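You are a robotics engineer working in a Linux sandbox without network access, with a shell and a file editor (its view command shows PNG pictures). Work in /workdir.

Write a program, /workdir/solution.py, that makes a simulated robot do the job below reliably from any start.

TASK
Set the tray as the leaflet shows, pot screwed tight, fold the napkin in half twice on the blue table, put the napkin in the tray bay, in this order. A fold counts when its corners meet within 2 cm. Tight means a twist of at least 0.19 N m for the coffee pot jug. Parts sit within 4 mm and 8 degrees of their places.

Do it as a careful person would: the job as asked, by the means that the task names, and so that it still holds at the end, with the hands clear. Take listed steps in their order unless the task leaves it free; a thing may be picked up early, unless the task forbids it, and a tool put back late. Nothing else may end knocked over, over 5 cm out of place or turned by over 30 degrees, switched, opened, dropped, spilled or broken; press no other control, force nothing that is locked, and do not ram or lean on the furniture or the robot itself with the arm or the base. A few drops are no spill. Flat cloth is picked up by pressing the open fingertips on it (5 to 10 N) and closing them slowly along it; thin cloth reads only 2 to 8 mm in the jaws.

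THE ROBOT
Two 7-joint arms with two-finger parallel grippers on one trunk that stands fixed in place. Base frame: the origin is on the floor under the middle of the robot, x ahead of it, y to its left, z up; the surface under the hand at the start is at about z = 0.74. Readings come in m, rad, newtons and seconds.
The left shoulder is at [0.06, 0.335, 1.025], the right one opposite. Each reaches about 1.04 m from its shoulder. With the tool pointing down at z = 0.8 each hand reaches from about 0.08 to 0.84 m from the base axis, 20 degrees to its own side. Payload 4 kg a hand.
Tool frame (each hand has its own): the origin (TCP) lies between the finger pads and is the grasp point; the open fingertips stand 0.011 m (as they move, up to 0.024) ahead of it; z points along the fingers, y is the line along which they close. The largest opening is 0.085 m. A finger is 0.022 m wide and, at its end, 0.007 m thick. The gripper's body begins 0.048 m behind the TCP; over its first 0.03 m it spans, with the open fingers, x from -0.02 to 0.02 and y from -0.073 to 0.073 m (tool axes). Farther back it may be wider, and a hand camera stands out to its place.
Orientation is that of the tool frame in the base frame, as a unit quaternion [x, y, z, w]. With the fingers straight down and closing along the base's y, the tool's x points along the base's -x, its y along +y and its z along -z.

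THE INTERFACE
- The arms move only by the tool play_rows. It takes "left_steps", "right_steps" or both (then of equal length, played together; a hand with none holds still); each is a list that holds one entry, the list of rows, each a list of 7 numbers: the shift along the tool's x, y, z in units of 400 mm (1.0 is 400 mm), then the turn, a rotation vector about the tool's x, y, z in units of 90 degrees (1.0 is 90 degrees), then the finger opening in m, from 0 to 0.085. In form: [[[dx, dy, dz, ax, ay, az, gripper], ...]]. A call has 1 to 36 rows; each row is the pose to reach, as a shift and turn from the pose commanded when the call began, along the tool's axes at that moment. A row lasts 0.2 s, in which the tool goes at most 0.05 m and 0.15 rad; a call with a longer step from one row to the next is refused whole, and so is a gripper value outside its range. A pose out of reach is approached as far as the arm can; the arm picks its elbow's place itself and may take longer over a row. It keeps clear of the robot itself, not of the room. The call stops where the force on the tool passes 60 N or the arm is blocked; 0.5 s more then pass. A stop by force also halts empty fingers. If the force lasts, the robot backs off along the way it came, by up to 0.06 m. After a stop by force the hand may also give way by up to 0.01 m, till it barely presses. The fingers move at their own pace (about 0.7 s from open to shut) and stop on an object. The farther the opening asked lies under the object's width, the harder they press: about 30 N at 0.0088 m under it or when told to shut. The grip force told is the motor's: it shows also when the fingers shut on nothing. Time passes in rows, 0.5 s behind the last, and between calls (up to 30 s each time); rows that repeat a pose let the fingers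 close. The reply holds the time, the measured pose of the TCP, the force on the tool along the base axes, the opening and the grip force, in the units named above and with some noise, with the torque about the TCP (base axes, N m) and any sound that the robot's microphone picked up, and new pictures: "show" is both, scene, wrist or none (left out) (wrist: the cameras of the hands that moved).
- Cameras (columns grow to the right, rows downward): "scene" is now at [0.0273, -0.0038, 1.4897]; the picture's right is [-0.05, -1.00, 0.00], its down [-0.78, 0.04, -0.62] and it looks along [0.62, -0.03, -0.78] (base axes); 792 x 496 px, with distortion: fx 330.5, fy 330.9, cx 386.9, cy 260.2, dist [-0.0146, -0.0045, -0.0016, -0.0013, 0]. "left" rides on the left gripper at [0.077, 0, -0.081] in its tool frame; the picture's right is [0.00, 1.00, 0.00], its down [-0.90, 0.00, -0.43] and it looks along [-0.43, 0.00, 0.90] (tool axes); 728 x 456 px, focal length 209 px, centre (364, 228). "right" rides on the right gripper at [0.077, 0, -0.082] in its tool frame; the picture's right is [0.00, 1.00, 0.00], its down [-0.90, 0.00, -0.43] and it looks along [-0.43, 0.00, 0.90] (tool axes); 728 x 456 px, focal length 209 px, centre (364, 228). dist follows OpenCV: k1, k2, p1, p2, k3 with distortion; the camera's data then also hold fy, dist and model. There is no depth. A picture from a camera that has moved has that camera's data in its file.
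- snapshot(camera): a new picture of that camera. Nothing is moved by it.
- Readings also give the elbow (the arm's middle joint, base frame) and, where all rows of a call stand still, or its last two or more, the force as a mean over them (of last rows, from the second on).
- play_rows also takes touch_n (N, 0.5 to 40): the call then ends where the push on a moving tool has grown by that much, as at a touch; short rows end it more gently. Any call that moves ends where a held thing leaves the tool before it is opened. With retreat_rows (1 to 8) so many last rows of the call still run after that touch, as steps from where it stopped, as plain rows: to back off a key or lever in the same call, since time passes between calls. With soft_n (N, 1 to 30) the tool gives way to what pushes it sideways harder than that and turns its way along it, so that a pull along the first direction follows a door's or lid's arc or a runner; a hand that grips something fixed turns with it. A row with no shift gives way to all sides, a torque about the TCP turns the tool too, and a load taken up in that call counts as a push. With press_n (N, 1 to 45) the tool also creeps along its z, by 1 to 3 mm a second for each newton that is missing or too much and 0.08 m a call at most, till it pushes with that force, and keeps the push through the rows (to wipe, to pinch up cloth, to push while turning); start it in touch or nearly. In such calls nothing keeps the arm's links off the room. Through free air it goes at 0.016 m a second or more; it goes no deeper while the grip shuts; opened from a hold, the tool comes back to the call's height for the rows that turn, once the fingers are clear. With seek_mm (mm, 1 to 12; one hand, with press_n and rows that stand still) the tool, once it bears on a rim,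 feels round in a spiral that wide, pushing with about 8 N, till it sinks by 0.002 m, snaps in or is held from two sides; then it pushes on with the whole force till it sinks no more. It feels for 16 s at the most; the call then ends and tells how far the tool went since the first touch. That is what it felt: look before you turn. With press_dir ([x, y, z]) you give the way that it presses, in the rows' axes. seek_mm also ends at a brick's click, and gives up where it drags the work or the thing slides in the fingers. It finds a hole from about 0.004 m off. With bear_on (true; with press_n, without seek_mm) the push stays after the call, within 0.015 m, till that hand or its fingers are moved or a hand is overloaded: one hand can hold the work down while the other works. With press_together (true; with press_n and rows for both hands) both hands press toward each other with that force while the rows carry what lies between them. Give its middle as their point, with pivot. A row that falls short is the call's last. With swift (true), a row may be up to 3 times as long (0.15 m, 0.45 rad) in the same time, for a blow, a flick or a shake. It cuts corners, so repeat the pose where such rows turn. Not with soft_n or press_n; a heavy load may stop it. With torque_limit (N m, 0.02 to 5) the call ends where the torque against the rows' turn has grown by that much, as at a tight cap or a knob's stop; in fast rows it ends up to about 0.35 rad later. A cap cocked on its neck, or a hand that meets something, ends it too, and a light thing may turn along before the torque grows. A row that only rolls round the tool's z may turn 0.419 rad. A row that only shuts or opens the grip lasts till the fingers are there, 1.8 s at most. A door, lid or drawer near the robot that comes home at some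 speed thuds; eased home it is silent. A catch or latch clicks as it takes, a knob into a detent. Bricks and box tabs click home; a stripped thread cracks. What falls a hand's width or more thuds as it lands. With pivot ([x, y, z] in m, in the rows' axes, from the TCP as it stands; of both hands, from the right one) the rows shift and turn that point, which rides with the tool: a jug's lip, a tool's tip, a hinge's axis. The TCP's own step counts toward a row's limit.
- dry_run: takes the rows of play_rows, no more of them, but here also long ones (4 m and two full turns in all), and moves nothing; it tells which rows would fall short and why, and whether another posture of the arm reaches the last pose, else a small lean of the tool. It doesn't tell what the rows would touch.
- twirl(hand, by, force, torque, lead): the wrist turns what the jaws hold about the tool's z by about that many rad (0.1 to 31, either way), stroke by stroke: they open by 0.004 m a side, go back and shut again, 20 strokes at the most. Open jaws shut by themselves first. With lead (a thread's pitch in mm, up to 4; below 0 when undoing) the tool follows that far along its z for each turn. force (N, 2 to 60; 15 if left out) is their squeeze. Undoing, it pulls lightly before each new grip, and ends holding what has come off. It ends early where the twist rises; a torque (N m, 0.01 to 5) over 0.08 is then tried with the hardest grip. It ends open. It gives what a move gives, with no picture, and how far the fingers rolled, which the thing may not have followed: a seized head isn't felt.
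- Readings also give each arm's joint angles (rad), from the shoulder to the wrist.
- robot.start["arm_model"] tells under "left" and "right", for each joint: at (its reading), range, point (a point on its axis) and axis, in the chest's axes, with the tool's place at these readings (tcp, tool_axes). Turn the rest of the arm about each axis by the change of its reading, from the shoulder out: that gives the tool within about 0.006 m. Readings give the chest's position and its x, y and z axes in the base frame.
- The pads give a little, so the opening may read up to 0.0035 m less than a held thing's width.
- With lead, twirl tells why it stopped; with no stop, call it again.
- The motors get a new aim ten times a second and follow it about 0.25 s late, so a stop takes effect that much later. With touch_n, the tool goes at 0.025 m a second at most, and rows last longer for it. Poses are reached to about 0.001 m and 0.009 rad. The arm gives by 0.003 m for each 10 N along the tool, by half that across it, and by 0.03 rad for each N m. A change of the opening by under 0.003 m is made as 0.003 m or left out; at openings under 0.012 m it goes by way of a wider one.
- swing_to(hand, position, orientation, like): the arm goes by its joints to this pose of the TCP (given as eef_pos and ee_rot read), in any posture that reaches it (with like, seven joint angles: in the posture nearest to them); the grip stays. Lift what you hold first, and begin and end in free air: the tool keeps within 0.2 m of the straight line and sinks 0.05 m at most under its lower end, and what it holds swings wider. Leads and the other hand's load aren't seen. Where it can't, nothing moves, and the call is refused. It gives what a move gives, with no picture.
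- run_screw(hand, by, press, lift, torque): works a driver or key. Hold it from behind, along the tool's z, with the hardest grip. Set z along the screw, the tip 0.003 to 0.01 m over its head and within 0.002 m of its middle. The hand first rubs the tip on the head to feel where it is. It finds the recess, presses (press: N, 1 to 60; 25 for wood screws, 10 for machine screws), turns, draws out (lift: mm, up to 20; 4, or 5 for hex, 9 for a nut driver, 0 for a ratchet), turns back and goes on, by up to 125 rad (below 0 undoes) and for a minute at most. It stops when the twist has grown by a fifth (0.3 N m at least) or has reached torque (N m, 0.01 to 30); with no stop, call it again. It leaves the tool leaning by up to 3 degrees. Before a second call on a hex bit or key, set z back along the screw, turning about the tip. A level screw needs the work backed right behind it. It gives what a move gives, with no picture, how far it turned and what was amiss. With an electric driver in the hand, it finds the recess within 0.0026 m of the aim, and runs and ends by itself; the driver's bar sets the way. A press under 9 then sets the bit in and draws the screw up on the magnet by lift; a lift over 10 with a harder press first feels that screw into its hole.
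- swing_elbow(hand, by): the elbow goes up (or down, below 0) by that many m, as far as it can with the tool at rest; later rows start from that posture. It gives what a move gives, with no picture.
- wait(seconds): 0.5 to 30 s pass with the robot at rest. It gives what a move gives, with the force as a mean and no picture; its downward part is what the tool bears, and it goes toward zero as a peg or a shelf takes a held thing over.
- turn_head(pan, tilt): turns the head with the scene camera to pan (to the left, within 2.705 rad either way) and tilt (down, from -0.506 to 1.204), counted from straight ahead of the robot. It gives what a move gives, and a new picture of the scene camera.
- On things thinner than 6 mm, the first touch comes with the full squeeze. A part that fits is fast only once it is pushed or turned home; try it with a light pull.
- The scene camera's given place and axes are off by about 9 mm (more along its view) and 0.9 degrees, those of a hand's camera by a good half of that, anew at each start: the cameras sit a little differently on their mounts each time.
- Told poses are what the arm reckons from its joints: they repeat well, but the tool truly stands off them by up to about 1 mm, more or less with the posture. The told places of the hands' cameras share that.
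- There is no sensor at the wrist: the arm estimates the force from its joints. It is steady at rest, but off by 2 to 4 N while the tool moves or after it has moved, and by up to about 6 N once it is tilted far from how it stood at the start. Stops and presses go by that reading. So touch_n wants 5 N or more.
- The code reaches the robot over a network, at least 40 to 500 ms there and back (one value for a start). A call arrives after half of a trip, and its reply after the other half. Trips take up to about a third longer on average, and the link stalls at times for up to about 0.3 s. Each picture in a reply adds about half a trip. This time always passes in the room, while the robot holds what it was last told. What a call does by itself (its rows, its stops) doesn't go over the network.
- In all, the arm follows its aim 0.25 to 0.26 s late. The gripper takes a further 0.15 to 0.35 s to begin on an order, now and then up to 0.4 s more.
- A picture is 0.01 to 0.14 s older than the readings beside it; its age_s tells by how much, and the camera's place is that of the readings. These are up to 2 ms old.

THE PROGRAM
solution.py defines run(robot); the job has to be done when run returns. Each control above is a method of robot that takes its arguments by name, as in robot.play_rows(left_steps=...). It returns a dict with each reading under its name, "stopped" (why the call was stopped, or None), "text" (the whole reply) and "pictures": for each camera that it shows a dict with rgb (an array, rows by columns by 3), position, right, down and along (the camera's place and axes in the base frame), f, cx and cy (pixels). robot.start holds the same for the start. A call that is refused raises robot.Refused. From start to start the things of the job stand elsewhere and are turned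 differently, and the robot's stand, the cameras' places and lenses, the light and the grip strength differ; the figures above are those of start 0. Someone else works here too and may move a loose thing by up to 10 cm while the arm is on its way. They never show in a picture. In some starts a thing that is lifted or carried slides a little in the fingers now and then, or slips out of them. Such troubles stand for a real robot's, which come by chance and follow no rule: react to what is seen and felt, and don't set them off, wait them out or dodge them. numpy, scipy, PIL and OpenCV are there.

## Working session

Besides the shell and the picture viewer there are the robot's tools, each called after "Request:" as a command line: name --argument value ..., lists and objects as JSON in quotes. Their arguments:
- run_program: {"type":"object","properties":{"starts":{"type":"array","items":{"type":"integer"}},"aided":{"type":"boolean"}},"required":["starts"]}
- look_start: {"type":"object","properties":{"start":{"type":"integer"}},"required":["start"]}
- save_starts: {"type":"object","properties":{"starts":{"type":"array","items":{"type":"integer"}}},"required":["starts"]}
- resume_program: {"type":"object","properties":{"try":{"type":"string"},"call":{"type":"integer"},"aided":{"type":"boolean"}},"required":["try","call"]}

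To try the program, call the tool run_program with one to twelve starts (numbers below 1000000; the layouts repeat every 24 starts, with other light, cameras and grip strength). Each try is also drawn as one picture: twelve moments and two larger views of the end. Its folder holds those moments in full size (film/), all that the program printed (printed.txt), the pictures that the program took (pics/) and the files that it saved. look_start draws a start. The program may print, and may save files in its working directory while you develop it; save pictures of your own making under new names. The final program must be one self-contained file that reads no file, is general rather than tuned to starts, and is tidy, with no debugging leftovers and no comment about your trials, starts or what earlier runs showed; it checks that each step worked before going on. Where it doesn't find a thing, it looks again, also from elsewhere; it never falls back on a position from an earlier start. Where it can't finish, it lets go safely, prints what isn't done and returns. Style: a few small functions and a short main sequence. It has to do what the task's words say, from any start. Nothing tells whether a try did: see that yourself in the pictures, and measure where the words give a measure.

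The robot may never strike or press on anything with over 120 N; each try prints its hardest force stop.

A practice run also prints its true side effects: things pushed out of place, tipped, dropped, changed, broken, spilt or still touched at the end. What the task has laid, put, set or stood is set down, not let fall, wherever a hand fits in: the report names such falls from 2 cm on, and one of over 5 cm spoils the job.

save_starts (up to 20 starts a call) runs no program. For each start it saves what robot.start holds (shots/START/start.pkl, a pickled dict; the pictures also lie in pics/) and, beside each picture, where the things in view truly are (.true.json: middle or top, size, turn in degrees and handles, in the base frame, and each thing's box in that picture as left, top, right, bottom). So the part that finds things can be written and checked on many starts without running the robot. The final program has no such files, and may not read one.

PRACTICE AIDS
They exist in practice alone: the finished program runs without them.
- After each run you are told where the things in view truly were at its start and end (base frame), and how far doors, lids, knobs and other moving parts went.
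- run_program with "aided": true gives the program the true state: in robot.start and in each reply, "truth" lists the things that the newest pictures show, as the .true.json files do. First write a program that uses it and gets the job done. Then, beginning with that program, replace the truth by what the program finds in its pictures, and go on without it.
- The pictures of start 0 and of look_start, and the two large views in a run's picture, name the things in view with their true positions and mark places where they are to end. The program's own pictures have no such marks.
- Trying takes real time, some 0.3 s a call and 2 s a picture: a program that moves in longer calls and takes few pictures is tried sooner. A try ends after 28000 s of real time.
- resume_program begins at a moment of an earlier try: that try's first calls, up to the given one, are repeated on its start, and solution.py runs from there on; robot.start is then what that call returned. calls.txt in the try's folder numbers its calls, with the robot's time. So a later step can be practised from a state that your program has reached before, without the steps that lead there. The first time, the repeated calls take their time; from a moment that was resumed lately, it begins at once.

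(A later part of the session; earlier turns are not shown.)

View /workdir/runs/058_start2049/film.png

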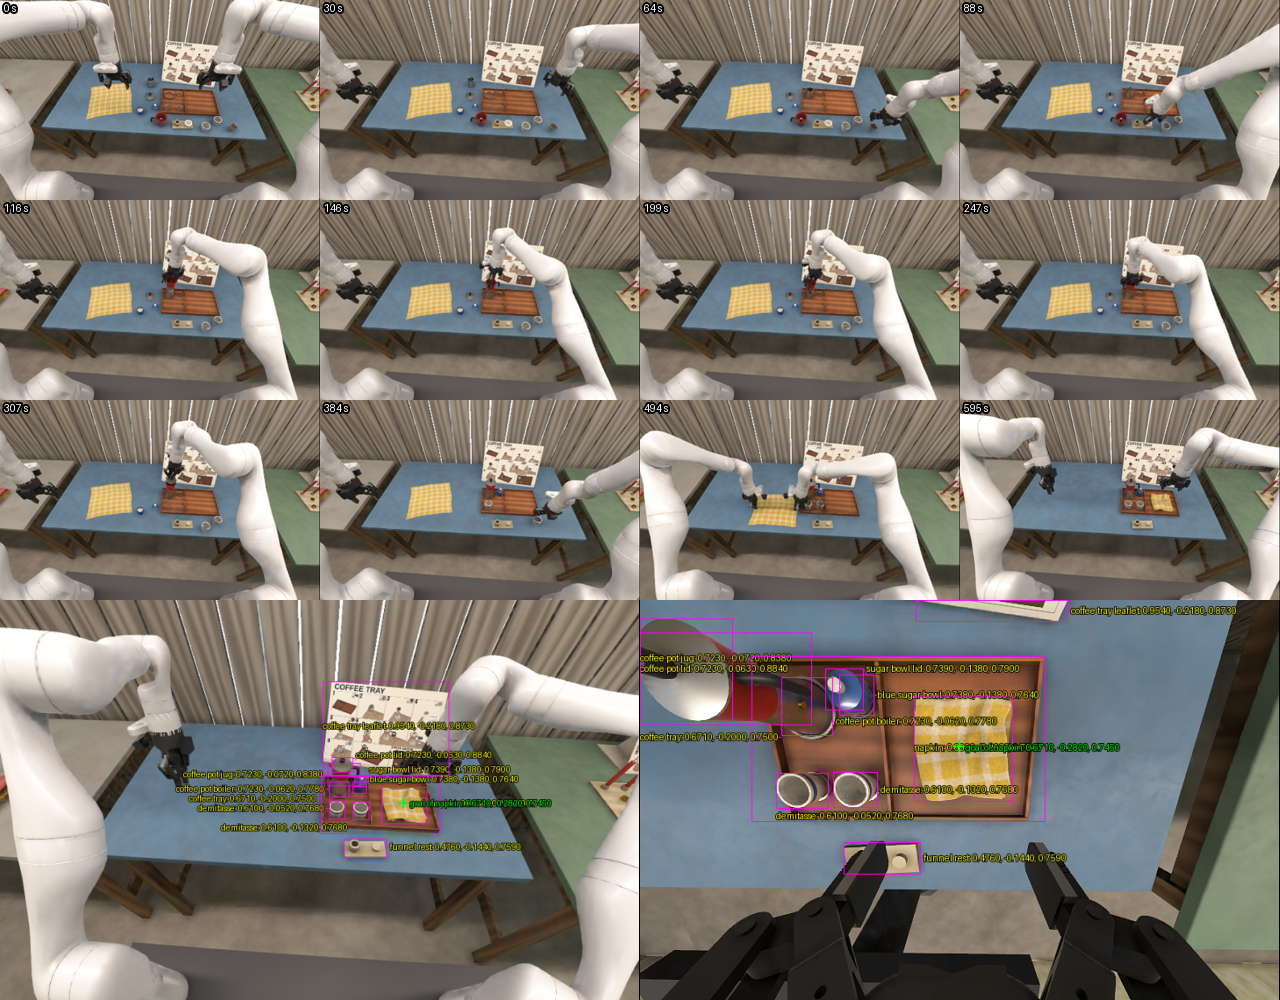

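```bash
cd /workdir && ls && wc -l src/*.py
```

```text
build.sh
dev
pics
release.sh
release_052.py
release_058.py
runs
shots
solution.py
src
src_old1
src_old2
src_old3
src_old4
start0
v
  174 src/a_base.py
   65 src/b_kinds.py
   94 src/c_plan.py
  299 src/d_view.py
  197 src/e_table.py
  189 src/f_tray.py
  255 src/g_napkin.py
   24 src/h_main.py
   77 src/x_aided.py
   54 src/x_log.py
   10 src/y_cloth.py
   32 src/y_drop.py
    5 src/y_full.py
   18 src/y_quick.py
   37 src/y_slip.py
    5 src/y_tray.py
 1535 total
```

```bash
cd /workdir && cat src/g_napkin.py
```

```text
# ---------------------------------------------------------------- the napkin

def napkin_corners(views, middle, height):
    """The far left, near left, near right and far right corners of the napkin's outline; None if it does not show."""
    cells = lattice(level(middle, TABLE + height), (0.36, 0.36, 0), 0.0015)[:, :, 0]
    yellow = np.any([(tints @ [0.3, -1, -1] > 0.25) & (tints[..., 2] < -0.5)
                     for tints in (view.tints(cells) for view in views)], 0)
    cloth = cells[largest_patch(ndimage.binary_closing(ndimage.binary_opening(yellow), np.ones((13, 13))))]
    if len(cloth) < 3000:
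        return None
    heading = wrap(np.radians(cv2.minAreaRect(np.float32(cloth[:, :2]))[2]), np.pi / 2)
    corners = []
    for ways in toward(heading + np.pi / 2 * np.add.outer(range(4), [0, 1])):
        spans = cloth @ ways.T
        near = abs(spans - spans[spans.sum(1).argmax()]).max(1) < 0.025
        corners.append((spans[near].max(0) + 0.0005) @ ways)
    return np.array(corners)


def find_napkin(arms, middle, height=0.002):
    """The napkin's corners as these hands see them, from where they are or else from farther off."""
    for _ in range(3):
        corners = napkin_corners([View(arm) for arm in arms], middle, height)
        if corners is not None:
            return corners
        move({arm: [(arm.p + 0.05 * UP - 0.03 * X, arm.R, arm.grip)] for arm in arms})
    raise Failed("the napkin is not to be seen")


def by_tips(tips, axes, grips):
    """The tool's poses that put its fingertips at these places, with the same or as many axes and openings."""
    tips = np.reshape(tips, (-1, 3))
    axes, grips = np.broadcast_to(axes, (len(tips), 3, 3)), np.broadcast_to(grips, len(tips))
    return [(tip - R[:, 2] * tip_reach(grip), R, grip) for tip, R, grip in zip(tips, axes, grips)]


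def slide_napkin(arm, table, corners, goal):
    """Presses the open fingertips on the flat napkin and draws it to the goal, square to the table."""
    middle, yaw = corners.mean(0), bearing(corners[0] + corners[3] - corners[1] - corners[2])
    lead = 0.11 * unit(goal - middle)
    R = facing(wrap(bearing(lead) + 0.8, np.pi) - 0.8, 0)
    travel(arm, *by_tips(middle + lead + 0.79 * UP, R, OPEN)[0], table.posts())
    arm.go(arm.p - (arm.tip[2] - 0.745) * UP, step=0.02)
    move({arm: [(arm.p, arm.R, OPEN)] * 3}, press_n=5)
    shares = line(0, 1, 30)
    spins = turn(-yaw * np.outer(shares, UP))
    tips = middle + np.outer(shares, goal - middle) + spins @ (arm.tip - middle)
    move({arm: by_tips(tips, spins @ arm.R, OPEN)}, press_n=5)
    arm.go(arm.p + 0.05 * UP)


def pinch(spots):
    """Pinches up flat cloth with both hands at once. True if both hold it."""
    for rises in ([0.035], [0.022, 0.012, 0.003, 0.001, 0]):
        move({arm: by_tips(spot + np.outer(np.add(rises, 0.742 + 0.011 * abs(R[2, 0])), UP), R, 0.042)
              for arm, (spot, R) in spots.items()})
    widths = [0.042] * 3 + [*line(0.042, 0.012, 9)] + [0.0] * 2
    move({arm: [(arm.p, arm.R, width) for width in widths] for arm in spots}, press_n=7)
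    log('pinch', np.array([arm.width for arm in spots]))
    return all(0.001 < arm.width < 0.007 for arm in spots)


def hoist(arms, shift, spin, count):
    """Lifts held cloth, straight up at first."""
    shares = line(0, 1, count)[:, None]
    move({arm: by_tips(arm.tip + shift * shares ** [2, 2, 1], turn(spin * shares) @ arm.R, 0) for arm in arms})


def lay(arms, way, hang, floor, last):
    """Lays down cloth that hangs so far from the hands, drawing it out along the way, to the height `last`."""
    first = arms[0].tip[2] - floor
    curve = np.r_[line([0, first], [0.01, hang + 0.008], 2), line([0.01, hang + 0.008], [0.055, hang - 0.016], 5),
                  line([0.055, hang - 0.016], [sweep_of(hang, last), last], 12)]
    move({arm: by_tips(level(arm.tip, floor) + curve @ [way, UP], arm.R, 0) for arm in arms})


def sweep_of(hang, last):
    """How far the hands go along the table while they lay down cloth that hangs so far."""
    return 0.055 + 1.12 * (hang - 0.016 - last)


def let_go(arms, opening=0.024):
    """Opens the fingers a little and draws them off the cloth."""
    poses = {}
    for arm in arms:
        back = arm.tip - 0.035 * arm.R[:, 2]
        tips = [*[arm.tip] * 4, *line(arm.tip, back, 3), back + 0.06 * UP - 0.03 * X]
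        poses[arm] = by_tips(tips, arm.R, [0.012, 0.018] + [opening] * 6)
    move(poses)


def sideways(heading, side, lean=0.6):
    """Tool axes with the fingers tipped toward the heading, one under the other, and the camera to that side."""
    return frame(toward(heading + side * np.pi / 2), lean * toward(heading))


def scoop(arm, edge, y, heading, side, layers):
    """Grips all the layers of cloth that hang over the table's edge at this y, with one finger under them."""
    way, R = toward(heading), sideways(heading, side)
    across = R[:, 1] * np.sign(R[2, 1])
    under = np.array([edge - 0.002 - 0.011 * abs(way[1]), y, TABLE])
    out, low, high, half = under - 0.045 * way, -0.03 * UP, 0.005 * UP, across * OPEN / 2
    move({arm: by_tips(out + 0.02 * UP + half, R, OPEN)})
    for further in (0.002, 0.007, 0.012):
        bite = under + high + (0.002 * layers + further) * way
        tips = np.r_[line(arm.tip - half, out + low, 3), line(out + low, under + low, 3),
                     line(under + low, under + high, 5), line(under + high, bite, 3)]
        move({arm: by_tips(tips + half, R, OPEN)})
        widths = np.r_[np.linspace(0.075, 0.012, 8), 0, 0]
        move({arm: by_tips(bite + np.outer([OPEN, *widths[:-1]], across / 2), R, widths)})
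        log('scooped', np.array([arm.width]))
        if 0.0007 * layers < arm.width < 0.008:
            return
        widths = line(0.003, OPEN, 8)
        move({arm: by_tips(bite + np.outer(widths, across / 2), R, widths) + by_tips(under + high + half, R, OPEN)})
    raise Failed("the napkin's corners could not be gripped")


def pat(arm, spot, R):
    """Presses the folded napkin flat near its corners, lightly and with closed fingertips."""
    move({arm: by_tips([spot + 0.06 * UP, spot + 0.02 * UP], R, 0)})
    move({arm: by_tips(spot + 0.003 * UP, R, 0)}, step=0.006)
    arm.go(press_n=4)
    log('pat', arm.tip - spot, arm.force)
    arm.go(arm.p + 0.04 * UP, step=0.01)


def check_size(corners, depth, width, what):
    sides = norm(corners - np.roll(corners, -1, 0))
    if abs(sides - [depth, width] * 2).max() > 0.035:
        raise Failed(what)


def flip(ends):
    """Turns the held end of the strip over, each hand rolling half a turn on its way to its end (tip, axes)."""
    rows, poses = np.arange(1, 37)[:, None], {}
    marks = [0, 3, 12, 25, 28, 34, 36]
    roll, gone = np.interp(rows, [0, 25], [0, np.pi]), np.interp(rows, marks, [0, 0.07, 0.24, 0.45, 0.62, 0.96, 1])
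    rise = np.interp(rows, marks, [0, 0.04, 0.075, 0.095, 0.095, 0.02, 0])
    for arm, (tip, R) in ends.items():
        axis = arm.R[:, 2] * np.sign(arm.R[0, 2])
        rest = turn_between(turn(np.pi * axis) @ arm.R, R)
        tips = arm.tip + (tip - arm.tip) * gone + rise * UP - arm.side * 0.008 * np.sin(roll) * X
        poses[arm] = by_tips(tips, turn(rest * gone) @ turn(roll * axis) @ arm.R, 0)
    return move(poses, swivel=0.149)


def edge_pinches(left, right, corners):
    """Where and how the hands pinch the middles of the napkin's left and right edges."""
    a, b = corners[:2].mean(0), corners[2:].mean(0)
    along = unit(a - b)
    near = 0.0012 * np.cross(UP, along)
    return {left: (a - 0.016 * along + near, frame(-along, 0 * X)),
            right: (b + 0.016 * along + near, frame(along, 0.2 * along))}


def take_napkin(left, right, table, goal):
    """Pinches the flat napkin at both ends of its middle line, first drawing it nearer if need be."""
    corners = table.napkin
    for arm, place in ((left, [0.5, 0.4, 1.02]), (right, [0.48, -0.08, 1.02])):
        travel(arm, np.array(place), facing(-0.8 * arm.side, 0.1), OPEN, table.posts())
        arm.swing(arm.p, facing(-1.5 * arm.side, 0.1), POSTURE[:6] + [0.8])
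    for _ in range(6):
        corners = find_napkin([left, right], corners.mean(0)); check('flat', corners)
        spots = edge_pinches(left, right, corners)
        hovers = {arm: by_tips(spot + 0.87 * UP, R, 0.042) for arm, (spot, R) in spots.items()}
        poses = [(arm, p - drop * UP, R) for arm, [(p, R, _)] in hovers.items() for drop in (0, 0.11)]
        if not all(arm.reaches(p, R) and clearances(p + hand_points(0.042) @ R.T, table.posts()).min() > 0.008
                   for arm, p, R in poses):
            slide_napkin(left, table, corners, goal)
            left.go(level(goal, 1.0) + 0.15 * Y, frame(-Y, 0 * X))
            continue
        for arm, [pose] in hovers.items():
            travel(arm, *pose, table.posts())
        corners = find_napkin([left, right], corners.mean(0)); check('hover', corners)
        if pinch(edge_pinches(left, right, corners)):
            return
        let_go([left, right], 0.042)
    raise Failed("the napkin could not be pinched up")


def fold_first(left, right, spine):
    """Lifts the napkin by its middle line and lays it down doubled, with the fold's middle at `spine`."""
    arms, span = (left, right), left.tip - right.tip
    hoist(arms, 0.1 * UP - 0.03 * X, 0 * X, 5)
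    square = turn(0.15 * Y) @ turn((np.pi / 2 - bearing(span)) * UP)
    start = spine - sweep_of(0.129, 0.008) * X + 0.912 * UP
    move({arm: by_tips(start + arm.side * norm(span) / 2 * Y, square @ arm.R, 0) for arm in arms}, step=0.025)
    lay(arms, X, 0.129, TABLE, 0.008)
    let_go([right])
    move({left: by_tips(left.tip, frame(-Y, -0.5 * X), 0)}, swivel=0.08)


def fold_second(left, right, table, spine):
    """Turns the strip's left end over onto its right end: the left hand has the fold, the right takes the corners."""
    ends = []
    for aside in (-0.205, 0.065):
        right.go(level(spine, 0.88) - 0.115 * X + aside * Y, frame(Y, 0.25 * Y))
        ends.append(find_napkin([right], spine, 0.001))
    _, held, lying, _ = corners = np.r_[ends[1][:2], ends[0][2:]]; check('strip', corners)
    check_size(corners, 0.14, 0.303, "the napkin's first fold has gone awry")
    # The nearer the table's edge, the more the hand must come in aslant to keep the arm off the trunk.
    slant = np.interp(table.edge, [0.37, 0.455], [0.25, 0.03])
    right.swing(level(spine, 0.87) - 0.16 * X, sideways(slant, -1), like=[0.7, 1.1, -0.9, 1.5, 1.7, 1.1, 2.7])
    scoop(right, table.edge, held[1] - 0.017, slant, -1, 2)
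    across = unit(held - lying)
    ahead, heading = np.cross(across, UP), 2 * bearing(across) - np.pi - slant

    def mirrored(tip, further, beyond, height):
        way = 2 * (tip - (held + lying) / 2) @ across + beyond
        return level(tip - way * across + further * ahead, TABLE + height)

    flip({left: (mirrored(left.tip, -0.001, 0.005, 0.016), frame(across, -0.25 * ahead)),
          right: (mirrored(right.tip, 0.003, -0.001, 0.014), sideways(heading, 1))})
    log('flipped', np.array([left.width, right.width]))
    aside = [*[right.tip] * 4, *line(right.tip, right.tip - 0.035 * across + 0.003 * UP, 5)]
    move({left: by_tips([left.tip] * 9, left.R, [0.012, 0.018] + [0.024] * 7), right: by_tips(aside, right.R, 0.012)})
    let_go([left, right])
    left.go(np.array([0.55, 0.4, 0.95]))
    pat(right, np.array([table.edge + 0.018, lying[1] + 0.025, TABLE]), frame(Y, 0 * X))
    right.go(level(lying, 0.92) + 0.05 * X, frame(Y, 0.25 * Y))
    corners = find_napkin([right], lying); check('square', corners)
    check_size(corners, 0.145, 0.145, "the napkin's second fold has gone awry")
    return corners


def put_in_bay(arm, table):
    """Takes the folded napkin by its four corners and lays it in the tray's bay."""
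    corners = table.napkin
    heading = bearing(corners[0] - corners[2])
    way, bay = toward(heading), level(table.bay())
    arm.swing(corners[2] - 0.02 * way + 0.86 * UP, sideways(heading, 1), like=[0.1, 1.25, -1.2, 2.3, 2.2, 1.2, -0.3])
    scoop(arm, table.edge, corners[2, 1] + 0.018, heading, 1, 4)
    hoist([arm], 0.27 * UP + 0.12 * way, 0.18 * np.cross(UP, way), 14)
    way, R = toward(table.heading + np.pi / 4), sideways(table.heading + np.pi / 4, 1, 0.42)
    start = bay + (sweep_of(0.19, 0.014) - 0.073) * way + 0.97 * UP
    move({arm: by_tips([table.edge + 0.04, bay[1], 1.0], R, 0)}, step=0.03)
    move({arm: by_tips(start, R, 0)}, step=0.02)
    lay([arm], -way, 0.19, TRAY_FLOOR, 0.014)
    let_go([arm], 0.03)
    pat(arm, table.bay() - 0.07 * way, facing(0, 0.1))
    arm.go(bay - 0.07 * X + 0.95 * UP, facing(0, 0.2), OPEN)
    corners = find_napkin([arm], bay, 0.014); check('bay', corners, bay)
    if abs((corners - bay) @ turn(table.heading * UP)).max() > 0.11:
        raise Failed("the napkin does not lie within the bay")


def fold_napkin(left, right, table):
    """Folds the napkin twice, so that its corners end just over the table's front edge."""
    spine = np.array([table.edge + 0.114, max(table.tray[1] + 0.36, 0.16), 0])
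    take_napkin(left, right, table, spine + 0.06 * X + 0.01 * Y)
    fold_first(left, right, spine)
    table.napkin = fold_second(left, right, table, spine)
```

```bash
cd /workdir && cat src/y_quick.py src/y_full.py build.sh release.sh dev/s1.py dev/m1.py dev/sub.py src/h_main.py
```

```text
V = {}
_pat = pat
def probe(arm, tag):
    arm.robot.snapshot(camera=arm.name); t = [t for t in LAST['truth'] if t['name'] == 'napkin']
    if not t: return
    C = np.array(t[0]['own_corners'])[LAST['order']]; D = C - C.mean(0); S = int(1e3 * max(norm(a - b) for a in C for b in C))
    log(f"{tag} S={S} x{mm(D[:, 0])} y{mm(D[:, 1])} z{mm(C[:, 2] - TABLE)} over{mm(LAST['edge'] - C[:, 0].mean())} top {t[0]['top_z']}")
def pat(arm, spot, R):
    probe(arm, 'P0'); _pat(arm, spot, R); probe(arm, 'P1')
    if spot[2] < 0.743: _pat(arm, spot + V['second'], R); probe(arm, 'P2')
def run(robot):
    d = dice(robot); V.update(near=[0.0005, 0.0012][d.integers(2)], second=[np.array([-0.011, -0.008, 0]), np.array([-0.011, 0.0, 0])][d.integers(2)]); print(V, end=' ')
    robot = Spy(robot); left, right = Arm(robot, 'left'), Arm(robot, 'right'); log(V)
    try:
        table = Table(left, right); LAST['edge'] = table.edge
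        fold_napkin(left, right, table)
        put_in_bay(right, table)
    except Failed as e: print('FAILED', e)
_run, _take = run, Table.take_stock
def take(s, views):
    r = _take(s, views); LAST['edge'] = getattr(s, 'edge', 0); log('stock', r, LAST['edge'] - s.tray[0] + 0.265); return r
Table.take_stock = take
def run(robot): _run(Spy(robot))
#!/bin/bash
cd /workdir; cat src/{a_base,b_kinds,c_plan,d_view,e_table,f_tray,g_napkin,h_main,x_log,$1}.py > solution.py; python -c "import solution"
#!/bin/bash
cd /workdir; cat src/{a_base,b_kinds,c_plan,d_view,e_table,f_tray,g_napkin,h_main}.py | grep -v '^ *log(' | sed -E 's/; check\(.*$//' > solution.py
python -c "import solution"; grep -n 'LAST\|log(\|check(' solution.py | grep -v 'np.log'; awk 'length > 120 {print FILENAME": "FNR": "length}' solution.py; wc -l solution.py; python -m pyflakes solution.py 2>/dev/null
import re,glob,sys,numpy as np
def grab(tags,runs):
    out=[]
    for d in runs:
        L=open(d+'/log.txt').read()
        for tag in tags:
            m=re.search(tag+r' S=\d+ x\[(.*?)\] y\[(.*?)\] z\[(.*?)\]',L)
            if m: out.append(np.array([list(map(float,g.split())) for g in m.groups()]).T); break
    return np.array(out)
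runs=sorted(sum([glob.glob(f'/workdir/runs/{r}_*') for r in sys.argv[1:]],[]))
T=grab([' P1',' square'],runs); B=grab([' bay'],runs)
def S(C,dx,dy):
    C=C+np.array([[0,0,0],[0,0,0],[dx,dy,0],[dx,dy,0]]); return np.linalg.norm(C[:,:,None]-C[:,None],axis=-1).max((1,2))
print(len(T),len(B)); print('table mean',(T-T[:,:1]).mean(0).round(1).tolist()); print('bay mean',(B-B[:,:1]).mean(0).round(1).tolist())
for dx in (0,-1,-2,-3,-4):
    print(dx,*[f'| dy{dy} T {S(T,dx,dy).mean():.1f}/{np.sort(S(T,dx,dy))[-3:].mean():.1f} B {S(B,dx,dy).mean():.1f}/{np.sort(S(B,dx,dy))[-3:].mean():.1f}' for dy in (-2,-1,0,1)])
"""corner spread in the bay from the run replies (mm), order: near-left, near-right, far-right, far-left"""
import numpy as np
D={2016:[[630,-405,747],[642,-409,748],[648,-407,747],[633,-403,752]],2019:[[634,-557,751],[637,-560,748],[639,-565,747],[650,-561,755]],
2021:[[547,-509,748],[546,-507,747],[553,-508,747],[551,-515,753]],2034:[[636,-510,747],[643,-515,747],[650,-511,747],[643,-514,752]],
2035:[[582,-502,747],[593,-509,748],[600,-506,747],[588,-510,750]],2029:[[637,-357,748],[639,-363,748],[645,-361,747],[648,-364,749]],
2038:[[588,-359,747],[594,-367,747],[601,-366,747],[592,-365,751]],
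2041:[[590,-417,748],[590,-414,747],[599,-415,747],[601,-410,752]],2042:[[538,-371,748],[541,-366,747],[546,-363,747],[547,-357,755]],
2044:[[547,-477,747],[543,-468,747],[550,-464,747],[548,-464,754]],2046:[[587,-451,748],[595,-461,747],[603,-456,747],[594,-457,751]],
2047:[[580,-357,748],[587,-367,751],[588,-366,747],[587,-361,753]],2048:[[590,-357,747],[599,-360,747],[607,-360,747],[592,-362,751]],
2049:[[592,-358,748],[589,-354,749],[598,-352,747],[605,-366,750]],2050:[[585,-502,747],[595,-510,748],[603,-507,747],[591,-505,751]]}
for k,C in D.items():
    C=np.array(C,float); print(k,'L%d'%(k%24),'S %.1f'%np.linalg.norm(C[:,None]-C,axis=-1).max(),'top-bottom',((C[0]+C[3]-C[1]-C[2])/2)[:2])
def sub(f,*pairs):
    s=open(f'/workdir/src/{f}.py').read()
    for a,b in zip(pairs[::2],pairs[1::2]):
        assert s.count(a)==1,(f,a,s.count(a)); s=s.replace(a,b)
    open(f'/workdir/src/{f}.py','w').write(s)
def swap(f,start,end,new):
    s=open(f'/workdir/src/{f}.py').read(); a=s.index(start); b=s.index(end,a+1) if end else len(s)
    open(f'/workdir/src/{f}.py','w').write(s[:a]+new+s[b:])
# ---------------------------------------------------------------- the job

def give_up(arm):
    """Sets down what the hand holds, lets go and draws back."""
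    if arm.holds and arm.width > 0.001:
        arm.go(level(arm.p, min(arm.p[2], TABLE + 0.025)), touch_n=6)
    release(arm, OPEN)


def run(robot):
    left, right = Arm(robot, "left"), Arm(robot, "right")
    to_do = ["set the tray", "fold the napkin twice", "put the napkin in the bay"]
    try:
        table = Table(left, right)
        set_pot(right, table)
        set_china(right, table)
        to_do.pop(0)
        fold_napkin(left, right, table)
        to_do.pop(0)
        put_in_bay(right, table)
    except (Failed, robot.Refused) as trouble:
        give_up(left)
        give_up(right)
        print(f"Stopped: {trouble}. Not done: {', '.join(to_do)}.")
```

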